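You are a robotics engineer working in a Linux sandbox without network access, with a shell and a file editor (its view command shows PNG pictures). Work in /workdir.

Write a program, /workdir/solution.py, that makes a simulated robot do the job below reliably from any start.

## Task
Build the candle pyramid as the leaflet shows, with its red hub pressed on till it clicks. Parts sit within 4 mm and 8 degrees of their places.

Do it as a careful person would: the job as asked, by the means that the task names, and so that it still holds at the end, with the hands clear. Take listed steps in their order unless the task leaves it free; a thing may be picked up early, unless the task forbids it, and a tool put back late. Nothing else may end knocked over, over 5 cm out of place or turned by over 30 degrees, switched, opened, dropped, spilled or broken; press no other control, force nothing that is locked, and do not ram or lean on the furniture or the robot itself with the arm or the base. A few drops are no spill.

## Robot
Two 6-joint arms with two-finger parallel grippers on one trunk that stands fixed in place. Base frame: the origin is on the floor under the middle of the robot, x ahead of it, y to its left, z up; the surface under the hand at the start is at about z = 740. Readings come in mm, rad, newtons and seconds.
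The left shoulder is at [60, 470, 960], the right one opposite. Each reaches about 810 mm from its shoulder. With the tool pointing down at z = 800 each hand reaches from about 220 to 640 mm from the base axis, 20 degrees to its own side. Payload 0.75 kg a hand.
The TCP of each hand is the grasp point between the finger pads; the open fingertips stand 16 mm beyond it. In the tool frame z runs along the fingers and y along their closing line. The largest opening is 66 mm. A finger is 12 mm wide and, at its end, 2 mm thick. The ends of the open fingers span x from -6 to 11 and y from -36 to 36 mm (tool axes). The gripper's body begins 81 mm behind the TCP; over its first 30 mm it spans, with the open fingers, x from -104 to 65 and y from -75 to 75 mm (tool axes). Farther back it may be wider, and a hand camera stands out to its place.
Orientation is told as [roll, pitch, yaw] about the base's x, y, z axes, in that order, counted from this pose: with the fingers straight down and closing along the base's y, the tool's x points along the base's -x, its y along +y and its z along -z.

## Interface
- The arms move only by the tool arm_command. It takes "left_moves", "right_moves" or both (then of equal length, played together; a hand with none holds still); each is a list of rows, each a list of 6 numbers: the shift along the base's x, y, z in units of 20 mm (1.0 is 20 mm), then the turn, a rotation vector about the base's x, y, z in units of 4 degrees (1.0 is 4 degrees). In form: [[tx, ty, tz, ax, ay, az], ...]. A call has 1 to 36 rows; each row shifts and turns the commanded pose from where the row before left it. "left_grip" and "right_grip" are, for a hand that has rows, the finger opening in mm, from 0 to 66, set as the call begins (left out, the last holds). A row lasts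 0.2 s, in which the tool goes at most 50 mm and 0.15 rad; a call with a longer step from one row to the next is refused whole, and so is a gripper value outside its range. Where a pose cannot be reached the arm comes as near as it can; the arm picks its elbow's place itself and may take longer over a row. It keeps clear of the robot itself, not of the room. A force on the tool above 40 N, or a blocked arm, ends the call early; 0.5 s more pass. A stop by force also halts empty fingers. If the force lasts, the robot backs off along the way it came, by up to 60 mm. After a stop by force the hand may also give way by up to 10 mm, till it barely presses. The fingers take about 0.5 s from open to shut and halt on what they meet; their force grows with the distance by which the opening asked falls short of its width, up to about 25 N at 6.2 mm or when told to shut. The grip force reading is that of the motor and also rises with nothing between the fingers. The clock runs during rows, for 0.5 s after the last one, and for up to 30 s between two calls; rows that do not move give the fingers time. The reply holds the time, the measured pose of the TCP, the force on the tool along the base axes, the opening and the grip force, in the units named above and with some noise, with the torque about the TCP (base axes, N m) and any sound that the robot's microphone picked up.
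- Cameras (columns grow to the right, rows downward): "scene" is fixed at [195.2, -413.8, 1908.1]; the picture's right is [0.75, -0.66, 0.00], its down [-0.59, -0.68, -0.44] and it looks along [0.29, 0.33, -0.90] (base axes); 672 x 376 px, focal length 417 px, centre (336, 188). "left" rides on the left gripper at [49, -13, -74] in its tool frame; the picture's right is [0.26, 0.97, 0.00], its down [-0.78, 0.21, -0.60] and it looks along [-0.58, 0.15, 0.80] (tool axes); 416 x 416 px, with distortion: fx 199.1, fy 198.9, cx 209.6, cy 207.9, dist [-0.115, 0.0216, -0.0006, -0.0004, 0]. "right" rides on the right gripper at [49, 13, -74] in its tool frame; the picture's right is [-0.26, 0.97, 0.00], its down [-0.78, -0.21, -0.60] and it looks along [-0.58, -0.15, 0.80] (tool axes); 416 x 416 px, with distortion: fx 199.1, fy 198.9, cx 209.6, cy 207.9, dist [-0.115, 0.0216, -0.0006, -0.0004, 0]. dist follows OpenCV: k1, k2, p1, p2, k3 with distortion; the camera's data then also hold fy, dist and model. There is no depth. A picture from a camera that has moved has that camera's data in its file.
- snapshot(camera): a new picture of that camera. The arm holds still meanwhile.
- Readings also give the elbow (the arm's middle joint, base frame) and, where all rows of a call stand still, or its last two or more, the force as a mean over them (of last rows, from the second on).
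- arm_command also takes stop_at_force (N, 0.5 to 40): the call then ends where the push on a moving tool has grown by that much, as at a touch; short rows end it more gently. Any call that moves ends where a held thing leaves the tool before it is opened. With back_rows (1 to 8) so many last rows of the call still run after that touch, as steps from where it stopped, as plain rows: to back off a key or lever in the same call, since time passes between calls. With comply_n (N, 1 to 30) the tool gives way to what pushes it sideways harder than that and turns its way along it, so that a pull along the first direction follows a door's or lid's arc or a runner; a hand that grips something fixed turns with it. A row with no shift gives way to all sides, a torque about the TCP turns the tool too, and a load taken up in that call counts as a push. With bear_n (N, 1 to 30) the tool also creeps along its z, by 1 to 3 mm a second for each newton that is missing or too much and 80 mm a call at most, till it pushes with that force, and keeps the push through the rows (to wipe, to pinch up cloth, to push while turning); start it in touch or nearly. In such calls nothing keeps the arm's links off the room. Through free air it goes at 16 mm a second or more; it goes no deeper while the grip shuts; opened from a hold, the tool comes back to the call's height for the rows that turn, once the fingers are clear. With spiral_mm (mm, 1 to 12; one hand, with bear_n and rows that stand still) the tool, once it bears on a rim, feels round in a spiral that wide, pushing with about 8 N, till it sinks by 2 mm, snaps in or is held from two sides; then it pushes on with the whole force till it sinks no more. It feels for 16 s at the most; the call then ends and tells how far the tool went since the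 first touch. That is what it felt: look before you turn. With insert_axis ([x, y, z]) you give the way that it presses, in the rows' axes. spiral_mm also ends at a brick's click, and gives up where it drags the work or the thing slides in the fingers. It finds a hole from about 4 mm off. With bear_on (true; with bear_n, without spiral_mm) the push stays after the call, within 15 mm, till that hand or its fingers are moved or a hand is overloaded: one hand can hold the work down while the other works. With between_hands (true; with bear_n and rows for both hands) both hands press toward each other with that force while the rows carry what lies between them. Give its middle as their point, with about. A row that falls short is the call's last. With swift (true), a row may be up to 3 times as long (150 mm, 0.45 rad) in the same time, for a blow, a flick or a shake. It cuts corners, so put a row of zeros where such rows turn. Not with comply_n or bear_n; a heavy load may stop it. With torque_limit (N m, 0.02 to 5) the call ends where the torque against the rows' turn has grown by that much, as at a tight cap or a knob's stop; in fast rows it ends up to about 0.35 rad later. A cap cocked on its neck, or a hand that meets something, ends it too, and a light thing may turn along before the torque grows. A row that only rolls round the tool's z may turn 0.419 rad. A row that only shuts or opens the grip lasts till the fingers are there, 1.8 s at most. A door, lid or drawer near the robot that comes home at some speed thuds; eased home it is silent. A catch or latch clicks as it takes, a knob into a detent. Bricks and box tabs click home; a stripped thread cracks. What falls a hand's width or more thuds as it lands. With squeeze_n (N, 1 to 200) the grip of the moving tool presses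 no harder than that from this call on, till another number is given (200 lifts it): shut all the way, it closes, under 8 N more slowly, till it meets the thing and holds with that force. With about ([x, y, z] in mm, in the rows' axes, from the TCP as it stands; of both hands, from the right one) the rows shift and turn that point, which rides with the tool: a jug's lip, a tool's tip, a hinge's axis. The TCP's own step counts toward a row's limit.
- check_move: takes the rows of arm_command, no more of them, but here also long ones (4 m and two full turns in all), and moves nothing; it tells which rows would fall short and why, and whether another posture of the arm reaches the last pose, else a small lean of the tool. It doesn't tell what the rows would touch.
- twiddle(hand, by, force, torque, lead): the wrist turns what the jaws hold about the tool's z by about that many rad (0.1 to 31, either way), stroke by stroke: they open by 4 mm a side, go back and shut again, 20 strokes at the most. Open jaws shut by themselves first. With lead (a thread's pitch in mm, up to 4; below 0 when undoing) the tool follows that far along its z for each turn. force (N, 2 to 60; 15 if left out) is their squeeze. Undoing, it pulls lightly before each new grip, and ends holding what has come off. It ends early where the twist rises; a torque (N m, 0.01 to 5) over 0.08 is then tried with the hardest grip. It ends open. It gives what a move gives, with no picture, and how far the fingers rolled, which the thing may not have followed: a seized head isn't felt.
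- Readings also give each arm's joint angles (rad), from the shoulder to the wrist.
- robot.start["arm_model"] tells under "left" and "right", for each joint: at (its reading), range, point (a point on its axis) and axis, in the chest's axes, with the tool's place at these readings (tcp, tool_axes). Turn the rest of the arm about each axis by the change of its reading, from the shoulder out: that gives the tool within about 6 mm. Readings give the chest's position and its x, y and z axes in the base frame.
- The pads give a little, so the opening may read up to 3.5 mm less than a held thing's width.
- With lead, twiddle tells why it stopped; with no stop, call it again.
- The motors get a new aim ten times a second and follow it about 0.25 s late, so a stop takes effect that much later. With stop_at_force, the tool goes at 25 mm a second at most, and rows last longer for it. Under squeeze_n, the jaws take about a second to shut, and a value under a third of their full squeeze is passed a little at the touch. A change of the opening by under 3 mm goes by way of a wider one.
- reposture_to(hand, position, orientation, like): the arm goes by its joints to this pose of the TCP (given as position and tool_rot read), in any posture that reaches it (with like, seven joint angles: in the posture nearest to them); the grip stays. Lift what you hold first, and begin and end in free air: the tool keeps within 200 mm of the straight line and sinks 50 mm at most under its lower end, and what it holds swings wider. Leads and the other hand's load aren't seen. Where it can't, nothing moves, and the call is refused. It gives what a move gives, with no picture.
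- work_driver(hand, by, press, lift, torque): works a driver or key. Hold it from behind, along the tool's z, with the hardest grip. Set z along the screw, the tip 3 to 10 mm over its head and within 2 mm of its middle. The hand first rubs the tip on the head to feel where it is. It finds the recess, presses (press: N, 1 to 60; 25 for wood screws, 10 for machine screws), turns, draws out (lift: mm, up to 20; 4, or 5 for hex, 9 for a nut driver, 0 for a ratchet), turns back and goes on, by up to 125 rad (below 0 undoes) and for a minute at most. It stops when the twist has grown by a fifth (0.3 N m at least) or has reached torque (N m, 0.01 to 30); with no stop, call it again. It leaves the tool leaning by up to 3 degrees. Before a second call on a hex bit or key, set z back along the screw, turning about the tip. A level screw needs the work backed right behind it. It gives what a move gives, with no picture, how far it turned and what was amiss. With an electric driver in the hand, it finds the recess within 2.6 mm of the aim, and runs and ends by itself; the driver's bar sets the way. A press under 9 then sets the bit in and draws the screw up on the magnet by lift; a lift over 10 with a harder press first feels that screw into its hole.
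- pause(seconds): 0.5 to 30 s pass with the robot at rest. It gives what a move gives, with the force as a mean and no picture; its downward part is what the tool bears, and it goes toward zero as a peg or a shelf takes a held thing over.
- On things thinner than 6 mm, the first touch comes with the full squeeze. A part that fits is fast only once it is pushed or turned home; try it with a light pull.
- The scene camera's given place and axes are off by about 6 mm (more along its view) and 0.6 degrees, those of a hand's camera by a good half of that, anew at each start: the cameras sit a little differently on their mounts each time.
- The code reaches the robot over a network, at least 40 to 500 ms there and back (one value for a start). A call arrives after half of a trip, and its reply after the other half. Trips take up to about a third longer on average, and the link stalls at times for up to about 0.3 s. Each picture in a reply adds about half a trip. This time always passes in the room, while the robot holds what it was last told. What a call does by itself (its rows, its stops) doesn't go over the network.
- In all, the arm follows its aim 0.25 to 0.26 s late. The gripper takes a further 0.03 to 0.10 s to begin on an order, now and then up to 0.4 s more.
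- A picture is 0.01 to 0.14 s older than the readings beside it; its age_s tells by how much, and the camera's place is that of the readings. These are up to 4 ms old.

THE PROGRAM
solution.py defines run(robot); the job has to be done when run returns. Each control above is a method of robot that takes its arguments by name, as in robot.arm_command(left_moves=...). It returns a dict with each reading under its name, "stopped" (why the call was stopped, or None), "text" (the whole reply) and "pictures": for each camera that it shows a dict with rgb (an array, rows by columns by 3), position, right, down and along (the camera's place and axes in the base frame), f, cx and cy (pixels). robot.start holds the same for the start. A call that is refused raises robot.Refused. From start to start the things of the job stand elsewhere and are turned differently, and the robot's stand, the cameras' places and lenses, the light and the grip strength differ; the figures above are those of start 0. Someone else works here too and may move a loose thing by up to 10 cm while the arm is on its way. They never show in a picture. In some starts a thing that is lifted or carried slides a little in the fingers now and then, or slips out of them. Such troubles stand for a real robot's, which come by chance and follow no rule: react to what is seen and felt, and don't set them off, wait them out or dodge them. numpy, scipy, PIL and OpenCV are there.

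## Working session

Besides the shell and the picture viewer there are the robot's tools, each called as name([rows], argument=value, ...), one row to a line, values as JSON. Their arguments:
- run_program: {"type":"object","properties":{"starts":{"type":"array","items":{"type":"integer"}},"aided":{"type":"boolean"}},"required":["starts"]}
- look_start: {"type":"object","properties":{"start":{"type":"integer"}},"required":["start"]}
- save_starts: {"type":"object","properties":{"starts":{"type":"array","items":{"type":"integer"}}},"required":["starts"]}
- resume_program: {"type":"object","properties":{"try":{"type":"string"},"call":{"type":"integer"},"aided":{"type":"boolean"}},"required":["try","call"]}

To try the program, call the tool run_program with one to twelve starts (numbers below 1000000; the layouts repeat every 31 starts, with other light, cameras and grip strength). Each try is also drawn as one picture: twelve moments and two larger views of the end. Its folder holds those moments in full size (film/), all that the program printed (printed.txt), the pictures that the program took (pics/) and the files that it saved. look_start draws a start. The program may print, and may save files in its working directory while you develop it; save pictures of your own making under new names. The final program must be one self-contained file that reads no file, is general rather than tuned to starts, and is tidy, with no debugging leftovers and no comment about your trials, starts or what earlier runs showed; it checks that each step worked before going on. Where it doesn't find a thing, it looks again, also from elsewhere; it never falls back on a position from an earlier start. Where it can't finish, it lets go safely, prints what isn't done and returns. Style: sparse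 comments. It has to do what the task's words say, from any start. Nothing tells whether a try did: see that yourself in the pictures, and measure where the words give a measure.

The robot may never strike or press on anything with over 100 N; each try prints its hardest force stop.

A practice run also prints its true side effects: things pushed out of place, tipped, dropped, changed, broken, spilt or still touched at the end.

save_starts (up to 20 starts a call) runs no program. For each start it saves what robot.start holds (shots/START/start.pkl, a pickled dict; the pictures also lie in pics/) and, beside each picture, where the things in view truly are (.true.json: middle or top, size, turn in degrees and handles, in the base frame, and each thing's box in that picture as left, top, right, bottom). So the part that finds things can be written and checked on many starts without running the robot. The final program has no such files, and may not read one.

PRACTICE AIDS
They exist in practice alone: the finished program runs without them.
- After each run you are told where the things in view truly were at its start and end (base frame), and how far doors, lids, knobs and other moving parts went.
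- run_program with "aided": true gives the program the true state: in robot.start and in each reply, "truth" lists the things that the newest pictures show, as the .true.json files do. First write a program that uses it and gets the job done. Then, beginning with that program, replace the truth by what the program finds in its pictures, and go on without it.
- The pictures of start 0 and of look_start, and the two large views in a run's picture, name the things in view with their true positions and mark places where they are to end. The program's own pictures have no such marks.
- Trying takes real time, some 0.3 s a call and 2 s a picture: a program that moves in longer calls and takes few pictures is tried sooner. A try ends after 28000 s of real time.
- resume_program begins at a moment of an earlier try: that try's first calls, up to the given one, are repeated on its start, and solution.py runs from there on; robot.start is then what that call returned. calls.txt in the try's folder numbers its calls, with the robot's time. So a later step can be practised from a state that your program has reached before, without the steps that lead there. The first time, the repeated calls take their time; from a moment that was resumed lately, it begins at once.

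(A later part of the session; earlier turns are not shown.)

```bash
cd /workdir && cat src/a_math.py src/b_shape.py src/c_parts.py
```

```text
"""Builds the candle pyramid with two soft arms.

Every part has a 3D model whose outline is fitted to the pictures.  One Kalman filter holds the poses of all parts
and the errors of both arms, so each picture also calibrates the robot.  While one hand sets a part, the other
watches from the side.
"""
import contextlib
import functools
import itertools

import cv2
import numpy as np
from scipy.spatial import ConvexHull

DEG = np.pi / 180
EX, EY, EZ = np.eye(3)
TABLE_Z = 740.0
HANDS = ("left", "right")
OTHER = {"left": "right", "right": "left"}
norm = np.linalg.norm
cv2.setNumThreads(1)


# ---------------------------------------------------------------- poses

def vec(*values):
    return np.array(values, float)


def unit(v):
    return v / max(norm(v), 1e-12)


def cross(a, b):
    return vec(a[1] * b[2] - a[2] * b[1], a[2] * b[0] - a[0] * b[2], a[0] * b[1] - a[1] * b[0])


def combinations(*values):
    return [a.ravel() for a in np.meshgrid(*values, indexing="ij")]


def skew(v):
    return np.array([[0, -v[2], v[1]], [v[2], 0, -v[0]], [-v[1], v[0], 0]], float)


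def rot(w):
    return cv2.Rodrigues(np.asarray(w, float))[0]


def rotvec(R):
    w = vec(R[2, 1] - R[1, 2], R[0, 2] - R[2, 0], R[1, 0] - R[0, 1]) / 2
    s, c = norm(w), (np.trace(R) - 1) / 2
    if s < 1e-4 and c < 0:
        return cv2.Rodrigues(np.ascontiguousarray(R))[0].ravel()
    return w * (np.arctan2(s, c) / s if s > 1e-12 else 1.0)


def spin(axis, a):
    """Rotation matrices about a coordinate axis, for one angle or many."""
    j, k = (axis + 1) % 3, (axis + 2) % 3
    R = np.zeros(np.shape(a) + (3, 3))
    R[..., axis, axis] = 1
    R[..., j, j] = R[..., k, k] = np.cos(a)
    R[..., k, j] = np.sin(a)
    R[..., j, k] = -R[..., k, j]
    return R


def rot_x(a):
    return spin(0, a)


def rot_y(a):
    return spin(1, a)


def rot_z(a):
    return spin(2, a)


def wrap(a, period=2 * np.pi):
    return (a + period / 2) % period - period / 2


def heading(v):
    return np.arctan2(v[1], v[0])


def level(a):
    return np.stack([np.cos(a), np.sin(a), 0 * a], -1)


def angle_between(a, b):
    return np.arctan2(norm(cross(a, b)), a @ b)


def turn_onto(a, b):
    return rot(unit(cross(a, b)) * angle_between(a, b))


class Pose:
    """One rigid pose, or an array of them."""
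    __slots__ = ("p", "R")

    def __init__(self, p=(0, 0, 0), R=None):
        self.p = np.array(p, float)
        self.R = np.eye(3) if R is None else R
        if self.p.ndim > 1 or self.R.ndim > 2:
            count = np.broadcast_shapes(self.p.shape[:-1], self.R.shape[:-2])
            self.p, self.R = np.broadcast_to(self.p, count + (3,)), np.broadcast_to(self.R, count + (3, 3))

    def __mul__(self, other):
        return Pose(self.p + (self.R @ other.p[..., None])[..., 0], self.R @ other.R)

    def __getitem__(self, index):
        return Pose(self.p[index], self.R[index])

    def __call__(self, points):
        return np.asarray(points, float) @ self.R.swapaxes(-1, -2) + (self.p[..., None, :] if self.p.ndim > 1 else self.p)

    def flat(self):
        return Pose(self.p.reshape(-1, 3), self.R.reshape(-1, 3, 3))

    def inv(self):
        return Pose(-(self.p[..., None, :] @ self.R)[..., 0, :], self.R.swapaxes(-1, -2))

    def local(self, points):
        return (np.asarray(points, float) - self.p) @ self.R

    def shifted(self, d):
        return Pose(self.p + d, self.R)

    def moved(self, twist):
        return Pose(self.p + twist[:3], rot(twist[3:]) @ self.R)

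    def twist_to(self, other):
        return np.concatenate([other.p - self.p, rotvec(other.R @ self.R.T)])

    def tilt(self):
        return angle_between(self.R[:, 2], EZ)


def backed(distance):
    return Pose((0, 0, -distance))


def turned(angle):
    return Pose(R=rot_z(angle))


def lever(arm):
    """Carries a twist to a point that lies `arm` away."""
    M = np.eye(6)
    M[:3, 3:] = -skew(arm)
    return M


def in_axes(R):
    M = np.zeros((6, 6))
    M[:3, :3] = M[3:, 3:] = R
    return M


# ---------------------------------------------------------------- solids

TABLE, WOOD, DARK, BRASS, CREAM, RED, GREEN, RACK, BLACK, PALE, ANY = range(11)


class Lathe:
    """A solid of revolution; the profile lists (radius, height, material from here on), anticlockwise."""

    def __init__(self, profile, xy=(0, 0)):
        rows, material = [], None
        for row in profile:
            material = row[2] if len(row) > 2 else material
            rows.append((row[0], row[1], material))
        self.r, self.z, material = np.array(rows, float).T
        self.material = material[:-1].astype(int)
        self.origin = vec(*xy, 0)
        self.dr, self.dz = np.diff(self.r), np.diff(self.z)
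        self.flat = np.abs(self.dz) < 1e-6
        self.slope = self.dr / np.where(self.flat, 1, self.dz)
        self.centre = self.origin + EZ * (self.z.min() + self.z.max()) / 2
        self.radius = np.hypot(self.r, self.z - self.centre[2]).max()

    def cast(self, eye, rays):
        o = eye - self.origin
        dx, dy, dz = rays[:, :1], rays[:, 1:2], rays[:, 2:]
        r_eye = self.r[:-1] + self.slope * (o[2] - self.z[:-1])
        a = dx * dx + dy * dy - (self.slope * dz) ** 2
        b = o[0] * dx + o[1] * dy - r_eye * self.slope * dz
        c = o[0] ** 2 + o[1] ** 2 - r_eye ** 2
        with np.errstate(all="ignore"):
            t = c / (np.sign(self.dz) * np.sqrt(b * b - a * c) - b)
            s = (o[2] + t * dz - self.z[:-1]) / self.dz
            f = self.flat
            if f.any():
                t[:, f] = tf = (self.z[:-1][f] - o[2]) / dz
                s[:, f] = (np.hypot(o[0] + tf * dx, o[1] + tf * dy) - self.r[:-1][f]) / self.dr[f]
            t = np.where((s >= 0) & (s <= 1) & (t > 1), t, np.inf)
        return t.min(1), self.material[t.argmin(1)]

    def edges(self, eye, step):
        o = eye - self.origin
        rho, phi = np.hypot(o[0], o[1]) + 1e-9, heading(o)
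        need = self.dz * self.r[:-1] + self.dr * (o[2] - self.z[:-1])
        points, tangents = [], []
        for i in np.flatnonzero(np.abs(need) < np.abs(self.dz) * rho):
            n = max(1, round(np.hypot(self.dr[i], self.dz[i]) / step))
            s = (np.arange(n)[:, None] + 0.5) / n
            half = np.arccos(need[i] / (self.dz[i] * rho))
            for out in (level(phi + half), level(phi - half)):
                along = out * self.dr[i] + EZ * self.dz[i]
                points.append(out * self.r[i] + EZ * self.z[i] + s * along)
                tangents.append(np.broadcast_to(along, (n, 3)))
        last = len(self.dz) - 1
        for i in np.flatnonzero(self.r > 0.8):
            n = max(12, int(2 * np.pi * self.r[i] / step))
            a = np.arange(n) * 2 * np.pi / n
            below, above = max(i - 1, 0), min(i, last)
            front = [self.dz[k] * rho * np.cos(a) > need[k] for k in (below, above)]
            plain = below != above and self.material[below] == self.material[above]
            a = a[front[0] ^ front[1] if plain else front[0] | front[1]] + phi
            c, s = np.cos(a), np.sin(a)
            points.append(np.stack([self.r[i] * c, self.r[i] * s, 0 * a + self.z[i]], 1))
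            tangents.append(np.stack([-s, c, 0 * a], 1))
        return np.concatenate(points) + self.origin, np.concatenate(tangents)

    def distance(self, points):
        d = points - self.origin
        r, z = np.hypot(d[:, :1], d[:, 1:2]) - self.r[:-1], d[:, 2:] - self.z[:-1]
        s = np.clip((r * self.dr + z * self.dz) / (self.dr ** 2 + self.dz ** 2), 0, 1)
        gap = np.hypot(r - s * self.dr, z - s * self.dz).min(1)
        inside = (((z > 0) != (z > self.dz)) & (r < self.slope * z)).sum(1) % 2 == 1
        return np.where(inside, -gap, gap)

    def corners(self):
        ring = np.array([level(a) for a in np.arange(12) * np.pi / 6])
        return np.concatenate([ring * r + EZ * z for r, z in zip(self.r, self.z)]) + self.origin


class Convex:
    def __init__(self, points, material):
        self.points = np.array(points, float)
        hull = ConvexHull(self.points)
        _, first, face = np.unique(hull.equations.round(3) + 0.0, axis=0, return_index=True, return_inverse=True)
        face = face.ravel()
        self.normals, self.offsets = hull.equations[first, :3], hull.equations[first, 3]
        lines = [(np.delete(tri, k), (face[i], face[j])) for i, tri in enumerate(hull.simplices)
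                 for k, j in enumerate(hull.neighbors[i]) if face[i] < face[j]]
        self.ends = self.points[np.array([line[0] for line in lines])]
        self.faces = np.array([line[1] for line in lines])
        self.material = material
        self.centre = (self.points.min(0) + self.points.max(0)) / 2
        self.radius = norm(self.points - self.centre, axis=1).max()

    def cast(self, eye, rays):
        rate = rays @ self.normals.T
        with np.errstate(all="ignore"):
            t = -(self.normals @ eye + self.offsets) / rate
        enter, leave = np.where(rate < 0, t, -np.inf).max(1), np.where(rate > 0, t, np.inf).min(1)
        return np.where((enter <= leave) & (enter > 0), enter, np.inf), np.full(len(rays), self.material)

    def edges(self, eye, step):
        front = (self.normals @ eye + self.offsets > 0)[self.faces]
        ends = self.ends[front[:, 0] ^ front[:, 1]]
        along = ends[:, 1] - ends[:, 0]
        count = np.round(norm(along, axis=1) / step + 0.2).astype(int)
        line = np.repeat(np.arange(len(ends)), count)
        s = (np.arange(len(line)) - (np.cumsum(count) - count)[line] + 0.5) / count[line]
        return ends[line, 0] + s[:, None] * along[line], along[line]

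    def distance(self, points):
        return (points @ self.normals.T + self.offsets).max(1)

    def corners(self):
        return self.points


def box(x, y, z, material, pose=Pose()):
    return Convex(pose(list(itertools.product(x, y, z))), material)


def spot(radius, z, xy=(0, 0), material=DARK):
    return Lathe([(radius, z + 0.05, material), (0, z + 0.05)], xy)


class Shape:
    def __init__(self, *pieces):
        self.pieces = pieces
        self.materials = {int(m) for piece in pieces for m in np.ravel(piece.material)}
        self.corners = np.concatenate([piece.corners() for piece in pieces])
        self.centre = (self.corners.min(0) + self.corners.max(0)) / 2
        self.radius = norm(self.corners - self.centre, axis=1).max() * 1.02

    def skin(self):
        """Points spread over the surface."""
        eyes = self.centre + 1000 * np.array([*itertools.product((-1, 1), repeat=3), EX, EY, EZ])
        points = np.concatenate([piece.edges(eye, 4)[0] for piece in self.pieces for eye in eyes])
        underside = np.column_stack(combinations(*[np.arange(-88, 89, 22.0)] * 2, [0]))
        points = np.vstack([points, underside[self.distance(underside, np.ones(len(underside))) < 0.1]])
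        return points[np.unique((points / 7).round(), axis=0, return_index=True)[1]]

    def distance(self, points, limit):
        """Distance of each point from the solid, exact up to its limit."""
        result = limit.copy()
        for piece in self.pieces:
            near = np.flatnonzero(norm(points - piece.centre, axis=1) - piece.radius < result)
            if len(near):
                result[near] = np.minimum(result[near], piece.distance(points[near]))
        return result

    def gaps(self, centres, radii):
        """For each row of balls, the least room between them and the solid."""
        distances = self.distance(centres.reshape(-1, 3), np.full(centres.size // 3, 99.0))
        return (distances.reshape(centres.shape[:-1]) - radii).min(-1)


def passes(ball, eye, rays):
    d = ball.centre - eye
    gap = d @ d - ball.radius ** 2
    return np.flatnonzero(rays @ d > (np.sqrt(gap) if gap > 0 else -np.inf))


def cast(scene, eye, rays):
    """Distance, scene index and material that each unit ray meets first; the scene lists (shape, pose)."""
    depth = np.full(len(rays), np.inf)
    owner, material = np.full(len(rays), -1), np.full(len(rays), ANY)
    for k, (shape, pose) in enumerate(scene):
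        o, local = pose.local(eye), rays @ pose.R
        near = passes(shape, o, local)
        local = local[near]
        for piece in shape.pieces if len(near) else ():
            some = passes(piece, o, local)
            if len(some):
                t, m = piece.cast(o, local[some])
                nearer = t < depth[near[some]]
                hit = near[some][nearer]
                depth[hit], owner[hit], material[hit] = t[nearer], k, m[nearer]
    return depth, owner, material


# ---------------------------------------------------------------- the parts (mm, z up as they stand)

PIXEL_ORIGIN = -0.5


def ring(radius, first, count=3):
    return [radius * level(first * DEG + 2 * np.pi * k / count)[:2] for k in range(count)]


PILLAR_HOLES, CUPS = ring(70, 90), ring(79.5, 30)
BASE = Shape(
    Lathe([(0, 0, WOOD), (97, 0), (100, 3), (100, 14.5), (96, 20), (0, 20)]),
    Lathe([(8.8, 20, BRASS), (8.8, 40), (5.4, 40, DARK), (0, 40)]),
    *[spot(4, 20, xy) for xy in PILLAR_HOLES],
    *[Lathe([(15.3, 20, BRASS), (16, 22), (9.3, 22), (9.3, 36.5), (7.5, 36.5, DARK), (0, 36.5)], xy) for xy in CUPS])
PILLAR = Shape(Lathe([(0, 0, CREAM), (2.4, 0), (3.9, 3), (3.9, 12), (8, 12), (8, 31), (7.1, 35), (7.1, 80), (7.9, 81, RED), (7.9, 93, CREAM),
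                      (7.1, 94), (7.1, 139), (8, 143), (8, 162), (3.9, 162), (3.9, 171), (2.4, 174), (0, 174)]))
YOKE = Shape(
    Lathe([(0, 0, GREEN), (15.6, 0), (15.6, 10), (6.8, 10, DARK), (0, 10)]),
    *[Lathe([(0, 0, GREEN), (11.8, 0), (11.8, 10), (5.9, 10, DARK), (0, 10)], xy) for xy in PILLAR_HOLES],
    *[box((12, 62), (-6.8, 6.8), (0.5, 9.4), GREEN, Pose(R=rot_z(heading(xy)))) for xy in PILLAR_HOLES])
TREE_HOLES = ring(34, 0)
TURNTABLE = Shape(
    Lathe([(0, 0, BRASS), (3, 0), (3.8, 1), (3.8, 24), (0, 24)]),
    Lathe([(0, 24, CREAM), (52, 24), (52, 27, RED), (52, 33.7, CREAM), (52, 37), (0, 37)]),
    Lathe([(0, 37, CREAM), (7, 37), (7, 101.5), (6, 104), (7.3, 116), (4.7, 124.4), (0, 124.4)]),
    Lathe([(0, 124.4, BRASS), (3.7, 124.4), (3.7, 196), (2.3, 196), (2.3, 205), (1, 208), (0, 208)]),
    *[spot(7.2, 37, xy) for xy in TREE_HOLES])
TREE = Shape(Lathe([(0, 0, CREAM), (5.8, 0), (6.8, 1), (6.8, 16, GREEN), (14, 16), (14, 23.6), (6.5, 34), (11, 34), (4, 47.5), (8, 47.5),
                    (0.6, 64), (0, 64)]))
CANDLE = Shape(Lathe([(0, 0, RED), (6.1, 0), (7, 1.3), (7, 68), (2.9, 75), (0, 75)]))
SLOTS = [Pose(R=rot_z(k * np.pi / 3)) * Pose((21.1, 0, 28)) for k in range(6)]
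HUB = Shape(Lathe([(0, 0, RED), (29, 0), (32, 2.2), (32, 26.8), (31.3, 28), (0, 28)]),
            *[box((-4.55, 4.55), (-3.05, 3.05), (-0.1, 0.05), DARK, slot) for slot in SLOTS])
VANE = Shape(
    box((-5.7, 38.5), (-4.3, 4.3), (0, 9.2), CREAM), box((-4.4, 4.4), (-2.95, 2.95), (-16.4, 0), CREAM),
    Convex(Pose((0, 0, 4.8), rot_x(35 * DEG))([(x, side * y, z) for x, y in ((33.3, 5.8), (102.6, 21.2), (107.1, 19.6), (110.3, 15.3))
                                               for side in (-1, 1) for z in (-1.25, 1.25)]), CREAM))
# A lying vane looks much the same on its other face, with its tab up.
OVERTURNED = Pose((110, 0, 4.7), rot_x(35 * DEG) @ rot_y(-4 * DEG) @ rot_x(145 * DEG)) * Pose((-110, 0, -4.7))
RACKS = {kind: Shape(box((-x / 2, x / 2), (-y / 2, y / 2), (0, z), RACK))
         for kind, x, y, z in (("pillar", 252, 64, 26), ("candle", 296, 44, 16), ("vane", 300, 53, 24))}
ROW_MIDDLES = dict(pillar=-55.3, candle=-80.0)
LEAFLET = Shape(box((0, 3), (-210, 210), (0, 297), PALE, Pose(R=rot_y(30 * DEG))))


PAD = vec(3.3, 0, 16)


@functools.lru_cache(16)
def fingers(width):
    blade = vec((-1.5, 0, 16), (8.05, 0, 16), (-1.5, 2.55, 16), (8.05, 2.55, 16),
                (-21.9, 5.7, -40), (19.5, 5.7, -40), (-21.9, 26.7, -40), (19.5, 26.7, -40))
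    return Shape(*[Convex((blade + EY * width / 2) * (1, side, 1), BLACK) for side in (-1, 1)])


@functools.lru_cache(16)
def hand_body(width):
    root = vec((-22.5, 5, -39), (21, 5, -39), (-22.5, 27, -39), (21, 28, -39),
               (-30, 6, -56), (29, 6, -52), (-30, 30, -56), (29, 31, -52),
               (-28, 6, -74), (24, 6, -74), (-28, 29, -74), (24, 29, -74))
    return Shape(*[Convex((root + EY * width / 2) * (1, side, 1), BLACK) for side in (-1, 1)],
                 box((-30, 22), (-77, 77), (-97, -72), BLACK), box((-36, 22), (-30, 30), (-230, -97), BLACK),
                 box((-114, -36), (-25, 25), (-136, -97), BLACK))


@functools.lru_cache(16)
def hand_balls(width):
    """The gripper as balls (x, y, z, radius), with a margin that grows away from the fingertips."""
    balls = [(52, y, -79, 19) for y in (-13, 13)] + [(32, 0, -86, 14), (-52, 0, -124, 18), (-10, 0, -115, 38), (-10, 0, -152, 42)]
    balls += [(x, y, -84, 19) for x in (-17, 8) for y in np.linspace(-64, 64, 7)]
    balls += [(x, y, -116, 24) for x in (-97, -76) for y in (-11, 11)]
    for back in (1.8, 7, 14, 24, 36, 51, 68):
        r = min(1.4 + 0.18 * back, 14)
        balls += [(x, side * (width / 2 + min(0.1 * back, 6) + r), 16 - back, r) for side in (-1, 1)
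                  for x in np.linspace(-1.5 - 0.365 * back + 0.8 * r, 8.05 + 0.25 * back - 0.8 * r, 3)]
    return np.array(balls)


CAMERA_BODY = Shape(box((26, 70), (-34, 34), (-104, -62), BLACK))
UPPER_LINK, LOWER_LINK = Shape(box((-45, 45), (-45, 45), (0, 345), BLACK)), Shape(box((-42, 42), (-42, 42), (-100, 300), BLACK))
STAND_EDGE = 183, 843
STAND = Shape(box((-400, STAND_EDGE[0]), (-640, 640), (TABLE_Z, STAND_EDGE[1]), ANY),
              *[Lathe([(0, 836, ANY), (105, 836), (75, 900), (60, 1010), (0, 1010)], (60, y)) for y in (-470, 470)])
```

```bash
cd /workdir && cat src/d_vision.py src/e_filter.py
```

```text
# ---------------------------------------------------------------- pictures

LEVELS = 40
# Clusters of each material: weight, then mean and spread of colour_features, with the table taken as white.
COLOURS = [
    (TABLE, 0.21, (0.04, -0.08, -0.53), (0.07, 0.07, 0.25)),
    (TABLE, 0.77, (0.00, 0.01, -0.04), (0.06, 0.06, 0.18)),
    (WOOD, 0.26, (1.23, -1.11, -1.19), (0.11, 0.19, 0.33)),
    (WOOD, 0.52, (1.05, -0.85, -0.57), (0.09, 0.12, 0.23)),
    (WOOD, 0.22, (0.73, -0.46, -0.23), (0.18, 0.18, 0.23)),
    (BRASS, 0.23, (1.64, -1.80, -1.86), (0.34, 0.46, 0.18)),
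    (BRASS, 0.30, (1.13, -2.61, -1.52), (0.19, 0.42, 0.17)),
    (BRASS, 0.29, (0.81, -2.05, -1.01), (0.12, 0.42, 0.23)),
    (BRASS, 0.18, (0.42, -1.11, -0.23), (0.18, 0.40, 0.30)),
    (CREAM, 0.07, (0.56, -0.99, -0.99), (0.13, 0.22, 0.47)),
    (CREAM, 0.17, (0.38, -0.74, -0.19), (0.07, 0.10, 0.21)),
    (CREAM, 0.22, (0.25, -0.57, 0.09), (0.06, 0.10, 0.14)),
    (CREAM, 0.45, (0.14, -0.37, 0.30), (0.07, 0.11, 0.14)),
    (CREAM, 0.10, (0.02, -0.24, 0.41), (0.10, 0.13, 0.12)),
    (RED, 0.48, (3.42, -0.49, -1.60), (0.28, 0.20, 0.25)),
    (RED, 0.21, (2.91, -0.80, -1.32), (0.50, 0.40, 0.27)),
    (RED, 0.22, (2.58, -0.20, -0.70), (0.33, 0.10, 0.23)),
    (RED, 0.09, (0.85, -0.19, -0.04), (0.47, 0.29, 0.29)),
    (GREEN, 0.12, (-0.31, -0.39, -2.52), (0.21, 0.25, 0.17)),
    (GREEN, 0.20, (-1.24, -1.39, -1.90), (0.35, 0.27, 0.26)),
    (GREEN, 0.29, (-1.53, -1.30, -1.13), (0.13, 0.11, 0.22)),
    (GREEN, 0.22, (-1.20, -1.01, -0.88), (0.14, 0.13, 0.26)),
    (GREEN, 0.17, (-0.66, -0.54, -0.64), (0.25, 0.21, 0.44)),
    (RACK, 0.75, (0.87, -0.76, -1.18), (0.14, 0.18, 0.37)),
    (RACK, 0.25, (0.54, -0.35, -0.62), (0.15, 0.15, 0.30)),
    (BLACK, 0.55, (0.19, -0.19, -1.99), (0.11, 0.13, 0.32)),
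    (BLACK, 0.45, (0.07, -0.01, -1.69), (0.09, 0.11, 0.57)),
    (PALE, 1.00, (0.00, 0.10, 0.45), (0.06, 0.06, 0.15)),
]


def colour_features(balanced):
    r, g, b = np.moveaxis(np.log(balanced + 0.06), -1, 0)
    return np.stack([2 * (r - g), 2 * (b - g), (r + g + b) / 3], -1)


def material_table():
    """How likely each material is for each white-balanced colour."""
    axis = ((np.arange(LEVELS) + 0.5) / LEVELS) ** 2 * 2.8
    x = colour_features(np.stack(np.meshgrid(axis, axis, axis, indexing="ij"), -1).reshape(-1, 3))
    table = np.zeros((len(x), ANY), np.float32)
    for material, weight, mean, spread in COLOURS:
        table[:, material] += weight * (1 + (((x - mean) / spread) ** 2).sum(1) / 6) ** -4.5 / np.prod(spread)
    table /= table.sum(1, keepdims=True)
    table[:, DARK] = table[:, BLACK]
    return table


class Picture:
    materials = material_table()

    def __init__(self, name, data):
        self.name = name
        self.rgb = np.asarray(data["rgb"])[..., :3].astype(np.float32)
        self.size = np.array(self.rgb.shape[1::-1])
        self.f = vec(data["f"], data.get("fy", data["f"]))
        self.c = vec(data["cx"], data["cy"]) + PIXEL_ORIGIN
        self.dist = np.array(data.get("dist", [0] * 5), float)
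        u, _, vt = np.linalg.svd(np.array([data["right"], data["down"], data["along"]], float).T)
        self.told = self.pose = Pose(data["position"], u @ vt)
        self.white = vec(130, 130, 130)

    def pixels(self, flat):
        """From points of the ideal image plane to pixels."""
        k1, k2, p1, p2, k3 = self.dist
        x, y = flat[..., 0], flat[..., 1]
        r2 = x * x + y * y
        gain = 1 + r2 * (k1 + r2 * (k2 + r2 * k3))
        return np.stack([x * gain + 2 * p1 * x * y + p2 * (r2 + 2 * x * x),
                         y * gain + 2 * p2 * x * y + p1 * (r2 + 2 * y * y)], -1) * self.f + self.c

    def project(self, points):
        local = self.pose.local(points)
        return self.pixels(np.clip(local[..., :2] / np.maximum(local[..., 2:], 1), -3, 3))

    def inside(self, uv, margin=3):
        return ((uv > margin) & (uv < self.size - 1 - margin)).all(-1)

    def rays_flat(self, flat):
        d = np.concatenate([flat, np.ones((len(flat), 1))], 1)
        return d / norm(d, axis=1, keepdims=True) @ self.pose.R.T

    def rays(self, uv):
        uv = np.asarray(uv, float).reshape(-1, 2)
        flat = (uv - self.c) / self.f
        for _ in range(12 if self.dist.any() else 0):
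            flat = flat + (uv - self.pixels(flat)) / self.f
        return self.rays_flat(flat)

    def on_plane(self, uv, z):
        d = self.rays(uv)
        return self.pose.p + d * ((z - self.pose.p[2]) / np.minimum(d[:, 2:], -1e-3))

    def sample(self, uv):
        uv = uv.astype(np.float32)
        return cv2.remap(self.rgb, uv[..., 0], uv[..., 1], cv2.INTER_CUBIC, borderMode=cv2.BORDER_REPLICATE)

    def table_colour(self):
        grid = np.stack(np.meshgrid(np.arange(240, 680, 12), np.arange(-580, 580, 12), [TABLE_Z]), -1).reshape(-1, 3)
        uv = self.project(grid)
        u, v = uv[self.inside(uv)].astype(int).T
        rgb = self.rgb[v, u]
        grey = rgb[(rgb.min(1) > 0.68 * rgb.max(1)) & (rgb[:, 1] > 60) & (rgb[:, 1] < 215)]
        if len(grey) < 150:
            return None
        return np.median(grey / grey[:, 1:2], 0) * np.percentile(grey[:, 1], 65)

    def classify(self, rgb):
        """Index into the table of materials."""
        k = (np.sqrt(np.maximum(rgb, 0) / (2.8 * self.white).astype(np.float32)) * LEVELS).astype(int)
        k = np.minimum(k, LEVELS - 1)
        return (k[..., 0] * LEVELS + k[..., 1]) * LEVELS + k[..., 2]

    def codes(self):
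        return self.classify(self.rgb)

    def chance(self, material):
        return Picture.materials[:, material][self.codes]

    def lookup(self, image, points, outside=0.0):
        """Values of an image of this size where the points appear."""
        uv = self.project(points).astype(np.float32).reshape(-1, points.shape[-2], 2)
        return np.concatenate([cv2.remap(image, part, None, cv2.INTER_LINEAR, borderValue=outside)
                               for part in np.split(uv, range(30000, len(uv), 30000))]).reshape(points.shape[:-1])

    def coarse_rays(self):
        """Rays in the camera's axes, for every third pixel."""
        return self.rays(np.stack(np.meshgrid(*[np.arange(1, n, 3) for n in self.size]), -1)) @ self.pose.R

    def owners(self, scene):
        """For every third pixel, the index of the solid that it shows, or -1."""
        return cast(scene, self.pose.p, self.coarse_rays @ self.pose.R.T)[1].reshape((self.size[1] + 1) // 3, -1)


class Outline:
    """The visible borders between materials on one solid of a scene, as the picture should show them."""

    def __init__(self, pic, scene, index, spacing=3.0):
        shape, pose = scene[index]
        eye = pose.local(pic.pose.p)
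        step = [spacing * max(norm(piece.centre - eye), 60) / pic.f[0] for piece in shape.pieces]
        edges = [piece.edges(eye, s) for piece, s in zip(shape.pieces, step)]
        points, tangents = (np.concatenate(part) for part in zip(*edges))
        to_camera = pic.pose.inv() * pose
        local, along = to_camera(points), tangents @ to_camera.R.T
        flat = local[:, :2] / np.maximum(local[:, 2:], 1)
        keep = (local[:, 2] > 15) & pic.inside(pic.pixels(flat), 5)
        points, local, along, flat = points[keep], local[keep], along[keep], flat[keep]
        along = along[:, :2] - flat * along[:, 2:]
        normals = along[:, ::-1] * (1, -1) / (norm(along, axis=1, keepdims=True) + 1e-12)
        probes = flat + normals * vec(-1.3, -0.25, 0.25, 1.3)[:, None, None] / pic.f[0]
        depth, owner, material = (a.reshape(4, -1) for a in cast(scene, pic.pose.p, pic.rays_flat(probes.reshape(-1, 2))))
        distance = norm(local, axis=1)
        own = (owner[1:3] == index) & (np.abs(depth[1:3] - distance) < 4 + 0.02 * distance)
        flip = own[1] & (~own[0] | (material[1] == DARK))
        normals[flip] *= -1
        material[:, flip], owner[:, flip], depth[:, flip] = material[::-1, flip], owner[::-1, flip], depth[::-1, flip]
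        plain = (material[2] == material[3]) & (material[0] != material[2]) & ((material[0] == material[1]) | (owner[0] != index))
        in_front = (depth[2] > distance - 4 - 0.02 * distance) & (material[2] != BLACK) & (material[0] != BLACK)
        keep = own.any(0) & np.where(material[1] == BLACK, (owner[2] < 0) & (owner[3] < 0), (material[1] != material[2]) & plain & in_front)
        self.points, self.flat, self.normals = points[keep], flat[keep], normals[keep]
        self.inner, self.outer = material[1, keep], material[2, keep]
        self.offsets, self.strength = np.zeros((2, 2, len(self.points)))

    def search(self, pic, reach):
        """Looks along each normal for such a border; keeps the two best places."""
        n = len(self.points)
        if not n:
            return
        reach = int(np.ceil(2 * reach))
        t = np.arange(-reach - 6, reach + 7) / 2
        side = self.normals[:, ::-1] * (1, -1) / pic.f[0]
        line = self.flat[:, None] + self.normals[:, None] * t[:, None] / pic.f[0]
        rgb = (pic.sample(pic.pixels(line + 0.6 * side[:, None])) + pic.sample(pic.pixels(line - 0.6 * side[:, None]))) / 2
        codes = pic.classify(rgb)
        inner = Picture.materials[codes, self.inner[:, None]]
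        known = (self.outer != ANY)[:, None]
        outer = np.where(known, Picture.materials[codes, np.minimum(self.outer, ANY - 1)[:, None]], 1 - inner)
        m = 2 * reach + 1
        before = np.maximum(inner[:, 2:2 + m], inner[:, 4:4 + m])
        after = np.maximum(outer[:, 8:8 + m], outer[:, 10:10 + m])
        leaves = 1 - np.minimum(inner[:, 8:8 + m], inner[:, 10:10 + m])
        light = rgb.mean(2) + 8
        darker = np.clip(3 - 3 * np.minimum(light[:, 8:8 + m], light[:, 10:10 + m]) / light[:, 3:3 + m], 0, 1)
        hole = self.outer == DARK
        self.unlit = (light[:, reach + 2:reach + 11].max(1) < 0.36 * pic.white.mean()) & (self.inner != BLACK)
        after[hole] = leaves[hole] = darker[hole]
        colour = rgb / pic.white.astype(np.float32)
        colour = colour - 0.6 * colour.mean(2, keepdims=True)
        slope = norm(colour[:, 2:] - colour[:, :-2], axis=2)
        low, mid, high = slope[:, 4:4 + m], slope[:, 5:5 + m], slope[:, 6:6 + m]
        score = np.minimum(mid / 0.06, 1) * np.sqrt(before * (0.7 * after + 0.3 * leaves)) * (mid >= low) * (mid > high)
        score = score * (0.75 + 0.25 * mid / (mid.max(1, keepdims=True) + 1e-6))
        rows = np.arange(n)
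        for k in range(2):
            best = score.argmax(1)
            a, b, c = low[rows, best], mid[rows, best], high[rows, best]
            self.offsets[k] = t[best + 6] + np.clip(0.25 * (c - a) / np.maximum(2 * b - a - c, 1e-6), -0.3, 0.3)
            self.strength[k] = score[rows, best]
            score[rows, best] = 0
        self.strength[self.strength < 0.25] = 0

    def misfit(self, camera, pose, f, scale):
        """Residuals in pixels, their weights, and their slopes for a twist of the solid about its origin."""
        arms = self.points @ pose.R.T
        local = camera.local(arms + pose.p)
        z = np.maximum(local[:, 2:], 5)
        flat = local[:, :2] / z
        both = ((flat - self.flat) * self.normals).sum(1) * f - self.offsets
        fit = self.strength / (1 + (both / scale) ** 2) ** 2
        pick = fit[1] > fit[0]
        g = np.concatenate([self.normals, -(self.normals * flat).sum(1, keepdims=True)], 1) * f / z @ camera.R.T
        return np.where(pick, both[1], both[0]), fit.max(0), np.concatenate([g, np.cross(arms, g)], 1)

    def slide(self, pic, reach):
        """Coarse search: the shift in the picture at which the outline best encloses its colours."""
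        reach = int(reach)
        pad, side = reach + 8, 2 * reach + 1
        score = np.zeros((side, side), np.float32)
        plain = np.flatnonzero(self.inner != DARK)
        plain = plain[::1 + len(plain) // 120]
        for material in set(self.inner[plain]):
            chance = np.pad(cv2.GaussianBlur(pic.chance(material), (0, 0), 1.2), pad, mode="edge")
            some = plain[self.inner[plain] == material]
            for way in (-1, 1):
                for u, v in pic.pixels(self.flat[some] + way * 2.2 * self.normals[some] / pic.f[0]).round().astype(int) + 8:
                    score -= way * chance[v:v + side, u:u + side]
        steps = np.arange(-reach, reach + 1)
        score = score / max(len(plain), 1) - 0.12 * (steps ** 2 + steps[:, None] ** 2) / reach ** 2
        shift = steps[list(np.unravel_index(score.argmax(), score.shape)[::-1])]
        uv = pic.pixels(self.flat)
        moved = pic.rays(uv + shift) @ pic.pose.R
        self.offsets = np.tile(((moved[:, :2] / moved[:, 2:] - self.flat) * self.normals).sum(1) * pic.f[0], (2, 1))
        self.strength = np.ones_like(self.offsets)


class Fit:
    """One solid of a scene fitted to a picture; `spread` is the covariance of its pose relative to the camera."""

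    def __init__(self, pic, scene, index, spread):
        scene = list(scene)
        shape, start = scene[index]
        self.pose, self.count, self.support = start, 0, 0.0
        outline = Outline(pic, scene, index)
        if len(outline.points) < 8:
            return
        slopes = outline.misfit(pic.pose, start, pic.f[0], 1)[2]
        self.doubt = doubt = np.sqrt(((slopes @ spread) * slopes).sum(1).mean())
        stages = [None, 7, 4, 2] if doubt > 2.5 else [6, 3, 2] if doubt > 1.2 else [3, 2]
        prior, drawn = np.linalg.inv(spread), start
        for reach in stages:
            if norm(self.pose(shape.corners[::5]) - drawn(shape.corners[::5]), axis=1).max() > 0.8:
                scene[index], drawn = (shape, self.pose), self.pose
                outline = Outline(pic, scene, index)
                if len(outline.points) < 8:
                    return
            if reach:
                outline.search(pic, reach)
            else:
                outline.slide(pic, min(4.5 * doubt, 70))
            for k in range(4 if reach else 2):
                r, w, slopes = outline.misfit(pic.pose, self.pose, pic.f[0], max(0.8, reach / (1.2 + k)) if reach else 200)
                w = w * (4 / max(1, reach - 2) if reach else 0.05)
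                # Blur and lighting widen or narrow a whole outline a little; that offset is left free.
                common, total = slopes.T @ w, w.sum() + 30
                self.weight = slopes.T * w @ slopes - np.outer(common, common) / total
                self.pull = common * (w @ r) / total - slopes.T @ (w * r)
                step = np.linalg.solve(self.weight + prior, self.pull - prior @ start.twist_to(self.pose))
                self.pose, self.pull = self.pose.moved(step), self.pull - self.weight @ step
        borne_out = (w > 0) & (np.abs(r) < 1)
        self.outline, self.count = outline, int((borne_out | ~outline.unlit).sum())
        self.support = borne_out.sum() / max(self.count, 0.6 * len(r))

    @property
    def evidence(self):
        """How much the picture speaks for (above 0) or against the solid being here."""
        return (self.support - 0.62) * np.clip((self.count - 10) / 30, 0, 1)


# ---------------------------------------------------------------- what is known

def variances(mm, degrees):
    return np.diag(np.concatenate([np.broadcast_to(mm, 3), np.broadcast_to(degrees, 3) * DEG]) ** 2)


class Filter:
    """The joint covariance of all nodes."""

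    def __init__(self):
        self.nodes, self.cov = [], np.zeros((0, 0))

    def add(self, node, cov):
        n = len(self.cov)
        self.cov = np.pad(self.cov, (0, len(cov)))
        self.cov[n:, n:] = cov
        self.nodes.append(node)
        return slice(n, len(self.cov))

    def relative(self, camera, node):
        return node.slopes() - lever(node.pose.p - camera.pose.p) @ camera.slopes()

    def spread(self, camera, node):
        slopes = self.relative(camera, node)
        return slopes @ self.cov @ slopes.T

    def update(self, camera, node, fit):
        seen_from, done = camera.pose, np.zeros(len(self.cov))
        ray = fit.pose(node.shape.centre) - seen_from.p
        floor = variances(0.1 + 0.0005 * norm(ray), 0.1)
        floor[:3, :3] += np.outer(ray, ray) * 0.003 ** 2
        to_origin = lever(fit.pose.p - seen_from.p - ray)
        soften = np.linalg.inv(np.eye(6) + fit.weight @ to_origin @ floor @ to_origin.T)
        weight, pull = soften @ fit.weight, soften @ fit.pull
        for _ in range(3):
            back = seen_from * camera.pose.inv()
            slopes = in_axes(back.R) @ self.relative(camera, node)
            gap = (back * node.pose).twist_to(fit.pose) + slopes @ done
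            gain = self.cov @ slopes.T @ np.linalg.inv(np.eye(6) + weight @ slopes @ self.cov @ slopes.T)
            change = gain @ (weight @ gap + pull) - done
            done += change
            for other in self.nodes:
                other.correct(change[other.index])
            if np.abs(slopes[3:] @ change).max() < 0.003:
                break
        self.cov -= gain @ weight @ slopes @ self.cov
        self.cov = (self.cov + self.cov.T) / 2


class Node:
    """Something whose pose relative to its parent is estimated."""

    def __init__(self, known, local, cov, parent=None):
        self.known, self.local, self.parent = known, local, parent
        self.index = known.add(self, cov)

    @property
    def pose(self):
        return self.parent.pose * self.local if self.parent else self.local

    def own_slopes(self):
        return np.eye(6)

    def slopes(self):
        if self.parent:
            R = self.parent.pose.R
            slopes = lever(R @ self.local.p) @ self.parent.slopes()
        else:
            R, slopes = np.eye(3), np.zeros((6, len(self.known.cov)))
        slopes[:, self.index] += in_axes(R) @ self.own_slopes()
        return slopes

    def correct(self, change):
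        self.local = self.local.moved(change)

    def loosen(self, cov):
        self.known.cov[self.index, self.index] += cov

    def put(self, parent, local, cov):
        self.parent, self.local = parent, local
        self.known.cov[self.index], self.known.cov[:, self.index] = 0, 0
        self.loosen(cov)


# ---------------------------------------------------------------- the arms

JOINT_LOW = vec(-3.0, -1.75, 0.45, -2.95, 0.25, -2.95)
JOINT_HIGH = vec(3.0, 1.17, 3.0, 2.95, 2.12, 2.95)
UPPER_ARM, FOREARM, HAND = vec(59.55, 0, 300), 300.0, 199.8
DOWN = np.diag([-1.0, 1, -1])
MOUNTS = {"left": Pose((48.85, -13.1, -73.3), rot(vec(-31.13, -23.98, 72.5) * DEG)),
          "right": Pose((48.2, 12.6, -74.1), rot(vec(-25.68, -33.38, 100.85) * DEG))}


def tool_axes(azimuth, tilt, roll=0.0):
    """The tool leaning from straight down toward an azimuth; with no roll its camera is on the lower side."""
    return rot_z(azimuth) @ rot_y(-np.asarray(tilt)) @ rot_z(roll) @ DOWN


class Arm(Node):
    """The tool's true pose: the read joint angles plus offsets, on a stand of its own, plus a small drift."""
    DRIFT = variances(0.8, 0.15)

    def __init__(self, known, name, reading):
        self.name, self.sign = name, -1 if name == "left" else 1
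        self.shoulder = vec(60, -470 * self.sign, 960)
        self.offsets, self.drift = np.zeros(6), np.zeros(6)
        self.q = self.joints_in(reading)
        cov = np.diag(np.concatenate([(vec(1, 1.2, 1.2, 2.5, 2.5, 2.5) * DEG) ** 2, np.diag(self.DRIFT)]))
        super().__init__(known, None, cov, Node(known, Pose(self.shoulder), variances(5, 0.35)))
        self.camera = Node(known, MOUNTS[name], variances(3, 0.35), self)
        self.held, self.balked = None, []
        self.ready = self.inverse(Pose((330, -500 * self.sign, 1080), tool_axes(0.0, 0.2)))
        # The command leads each joint by its sag, and by its friction in the direction of travel.
        self.sag, self.friction = vec(0, -0.004, -0.015, 0, 0, 0), vec(0.005, 0.014, 0.008, 0.002, 0.003, 0.002)
        self.lead_cov = np.tile(np.diag([0.008, 0.002]) ** 2, (3, 1, 1))
        self.aim, self.way = self.q + self.sag, np.zeros(6)
        self.command = Pose(self.read_pose(self.aim).p, DOWN)
        self.read(reading)

    def links(self, q):
        """Joint frames, elbow, wrist and tool, from the shoulder."""
        q = np.moveaxis(q, -1, 0)
        frames = [rot_z(self.sign * q[0])]
        for axis, angle in ((1, q[1]), (1, q[2]), (2, self.sign * q[3]), (1, q[4]), (2, self.sign * q[5])):
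            frames.append(frames[-1] @ spin(axis, angle))
        elbow = frames[1] @ UPPER_ARM
        wrist = elbow + frames[2][..., 2] * FOREARM
        return frames, elbow, wrist, Pose(wrist + frames[5][..., 2] * HAND, frames[5])

    def read_pose(self, q):
        return self.links(q)[3].shifted(self.shoulder)

    def inverse(self, pose):
        x, y, z = np.moveaxis(pose.p - pose.R[..., 2] * HAND - self.shoulder, -1, 0)
        r, upper, kink = np.hypot(x, y), norm(UPPER_ARM), np.arctan2(UPPER_ARM[0], UPPER_ARM[2])
        bend = np.arccos(np.clip((r * r + z * z - upper ** 2 - FOREARM ** 2) / (2 * upper * FOREARM), -1, 1))
        swing = np.arctan2(y, x)
        lean = np.arctan2(r, z) - np.arctan2(FOREARM * np.sin(bend), upper + FOREARM * np.cos(bend)) - kink
        M = (rot_z(swing) @ rot_y(lean + bend + kink)).swapaxes(-1, -2) @ pose.R
        return np.stack([self.sign * swing, lean, bend + kink, self.sign * np.arctan2(M[..., 1, 2], M[..., 0, 2]),
                         np.arccos(np.clip(M[..., 2, 2], -1, 1)), self.sign * np.arctan2(M[..., 2, 1], -M[..., 2, 0])], -1)

    def solve(self, pose):
        """The joint readings at which the tool truly has this pose."""
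        return self.inverse((self.parent.pose.inv() * pose).moved(-self.drift).shifted(self.shoulder)) - self.offsets

    def pose_at(self, q):
        return self.parent.pose * self.links(q + self.offsets)[3].moved(self.drift)

    def joints_in(self, reading):
        return np.delete(reading[self.name + "_joint angles"], 2)

    def read(self, reading):
        q = self.joints_in(reading)
        keep = np.exp(-norm(q - self.q) - 0.05 * (q != self.q).any())
        rows, cov = slice(self.index.start + 6, self.index.stop), self.known.cov
        cov[rows] *= keep
        cov[:, rows] *= keep
        cov[rows, rows] += (1.003 - keep ** 2) * self.DRIFT
        self.q, self.drift = q, self.drift * keep
        self.width = reading[self.name + "_width"]
        self.force = np.array(reading[self.name + "_wrist_force"])  #DEV
        self.correct(np.zeros(12))

    def correct(self, change):
        self.offsets, self.drift = self.offsets + change[:6], self.drift + change[6:]
        self.local = self.links(self.q + self.offsets)[3].moved(self.drift)

    def own_slopes(self):
        frames, elbow, wrist, tool = self.links(self.q + self.offsets)
        axes = np.array([R[:, k] * (self.sign if k == 2 else 1) for R, k in zip(frames, (2, 1, 1, 2, 1, 2))])
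        pivots = np.array([0 * elbow, 0 * elbow, elbow, wrist, wrist, wrist])
        return np.hstack([np.hstack([np.cross(axes, tool.p - pivots), axes]).T, np.eye(6)])

    @property
    def shape(self):
        return fingers(self.width)

    def solids(self, viewer):
        """What this arm, its fingers aside, hides from a camera."""
        frames, elbow, _, _ = self.links(self.q + self.offsets)
        solids = [(hand_body(self.width), self.pose)]
        if viewer != self.name:
            solids += [(CAMERA_BODY, self.pose), (UPPER_LINK, self.parent.pose * Pose(R=frames[1])),
                       (LOWER_LINK, self.parent.pose * Pose(elbow, frames[2]))]
        return solids

    def balls(self, q, width, load=None):
        """Centres and radii of balls that cover the arm, the hand and its load (shape, pose in the tool)."""
        _, elbow, wrist, tool = self.links(q + self.offsets)
        hand = hand_balls(width)
        if load:
            skin = load[1](load[0].skin)
            hand = np.vstack([hand, np.hstack([skin, np.ones((len(skin), 1))])])
        upper, fore = np.linspace(0.7, 1, 3)[:, None], np.linspace(0.15, 1, 7)[:, None]
        centres = np.concatenate([elbow[:, None] * upper, elbow[:, None] + (wrist - elbow)[:, None] * fore, tool(hand[:, :3])], 1)
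        return self.parent.pose(centres), np.concatenate([[55] * 3, [44] * 7, hand[:, 3]])

    def settled(self):
        """Joint angles that give the read place of the tool, or of the part it holds, at the commanded wrist angles.

        The robot solves a command's position exactly but its orientation only roughly, so the readings of single
        joints say little about their lag.
        """
        q = self.aim - self.sag - self.way * self.friction
        tip = self.held.local.p if self.held else np.zeros(3)
        slopes = lever(self.local.R @ tip)[:3] @ self.own_slopes()[:, :3]
        for _ in range(2):
            q[:3] += np.linalg.solve(slopes, self.read_pose(self.q)(tip) - self.read_pose(q)(tip))
        return q

    def rows(self, path):
        """Command rows that take the joints along a path of readings."""
        rows, at = [], self.settled()
        for q in path:
            way = np.sign(q - at) * (np.abs(q - at) > 0.0008)
            at = np.where(way != 0, q, at)
            self.aim = np.where(way != 0, q + self.sag + way * self.friction, self.aim)
            self.way = np.where(way != 0, way, self.way)
            twist = self.command.twist_to(self.read_pose(self.aim))
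            count = int(max(norm(twist[:3]) / 48, norm(twist[3:]) / 0.145)) + 1
            rows += [twist / count / np.repeat([20, 4 * DEG], 3)] * count
            self.command = self.command.moved(twist)
        return rows

    def learn_lead(self, before):
        """After a free move: corrects the large joints' sag and friction by where they came to rest."""
        now = self.settled()
        travel = norm((now - before)[1:5])
        for j, cov in enumerate(self.lead_cov):
            cov += np.diag([0.0008 ** 2 + (0.012 * travel) ** 2, 0.0002 ** 2 + (0.002 * travel) ** 2])
            beyond = self.aim[j] - now[j] - self.sag[j]
            moved = (now[j] - before[j]) * self.way[j] > 0.003
            if moved or abs(beyond) > self.friction[j]:
                slope = vec(1, self.way[j] if moved else np.sign(beyond))
                gain = cov @ slope / (slope @ cov @ slope + 0.0015 ** 2)
                change = gain * (beyond - slope[1] * self.friction[j])
                self.sag[j], self.friction[j] = self.sag[j] + change[0], np.clip(self.friction[j] + change[1], 0.001, 0.025)
                cov -= np.outer(gain, slope @ cov)
```

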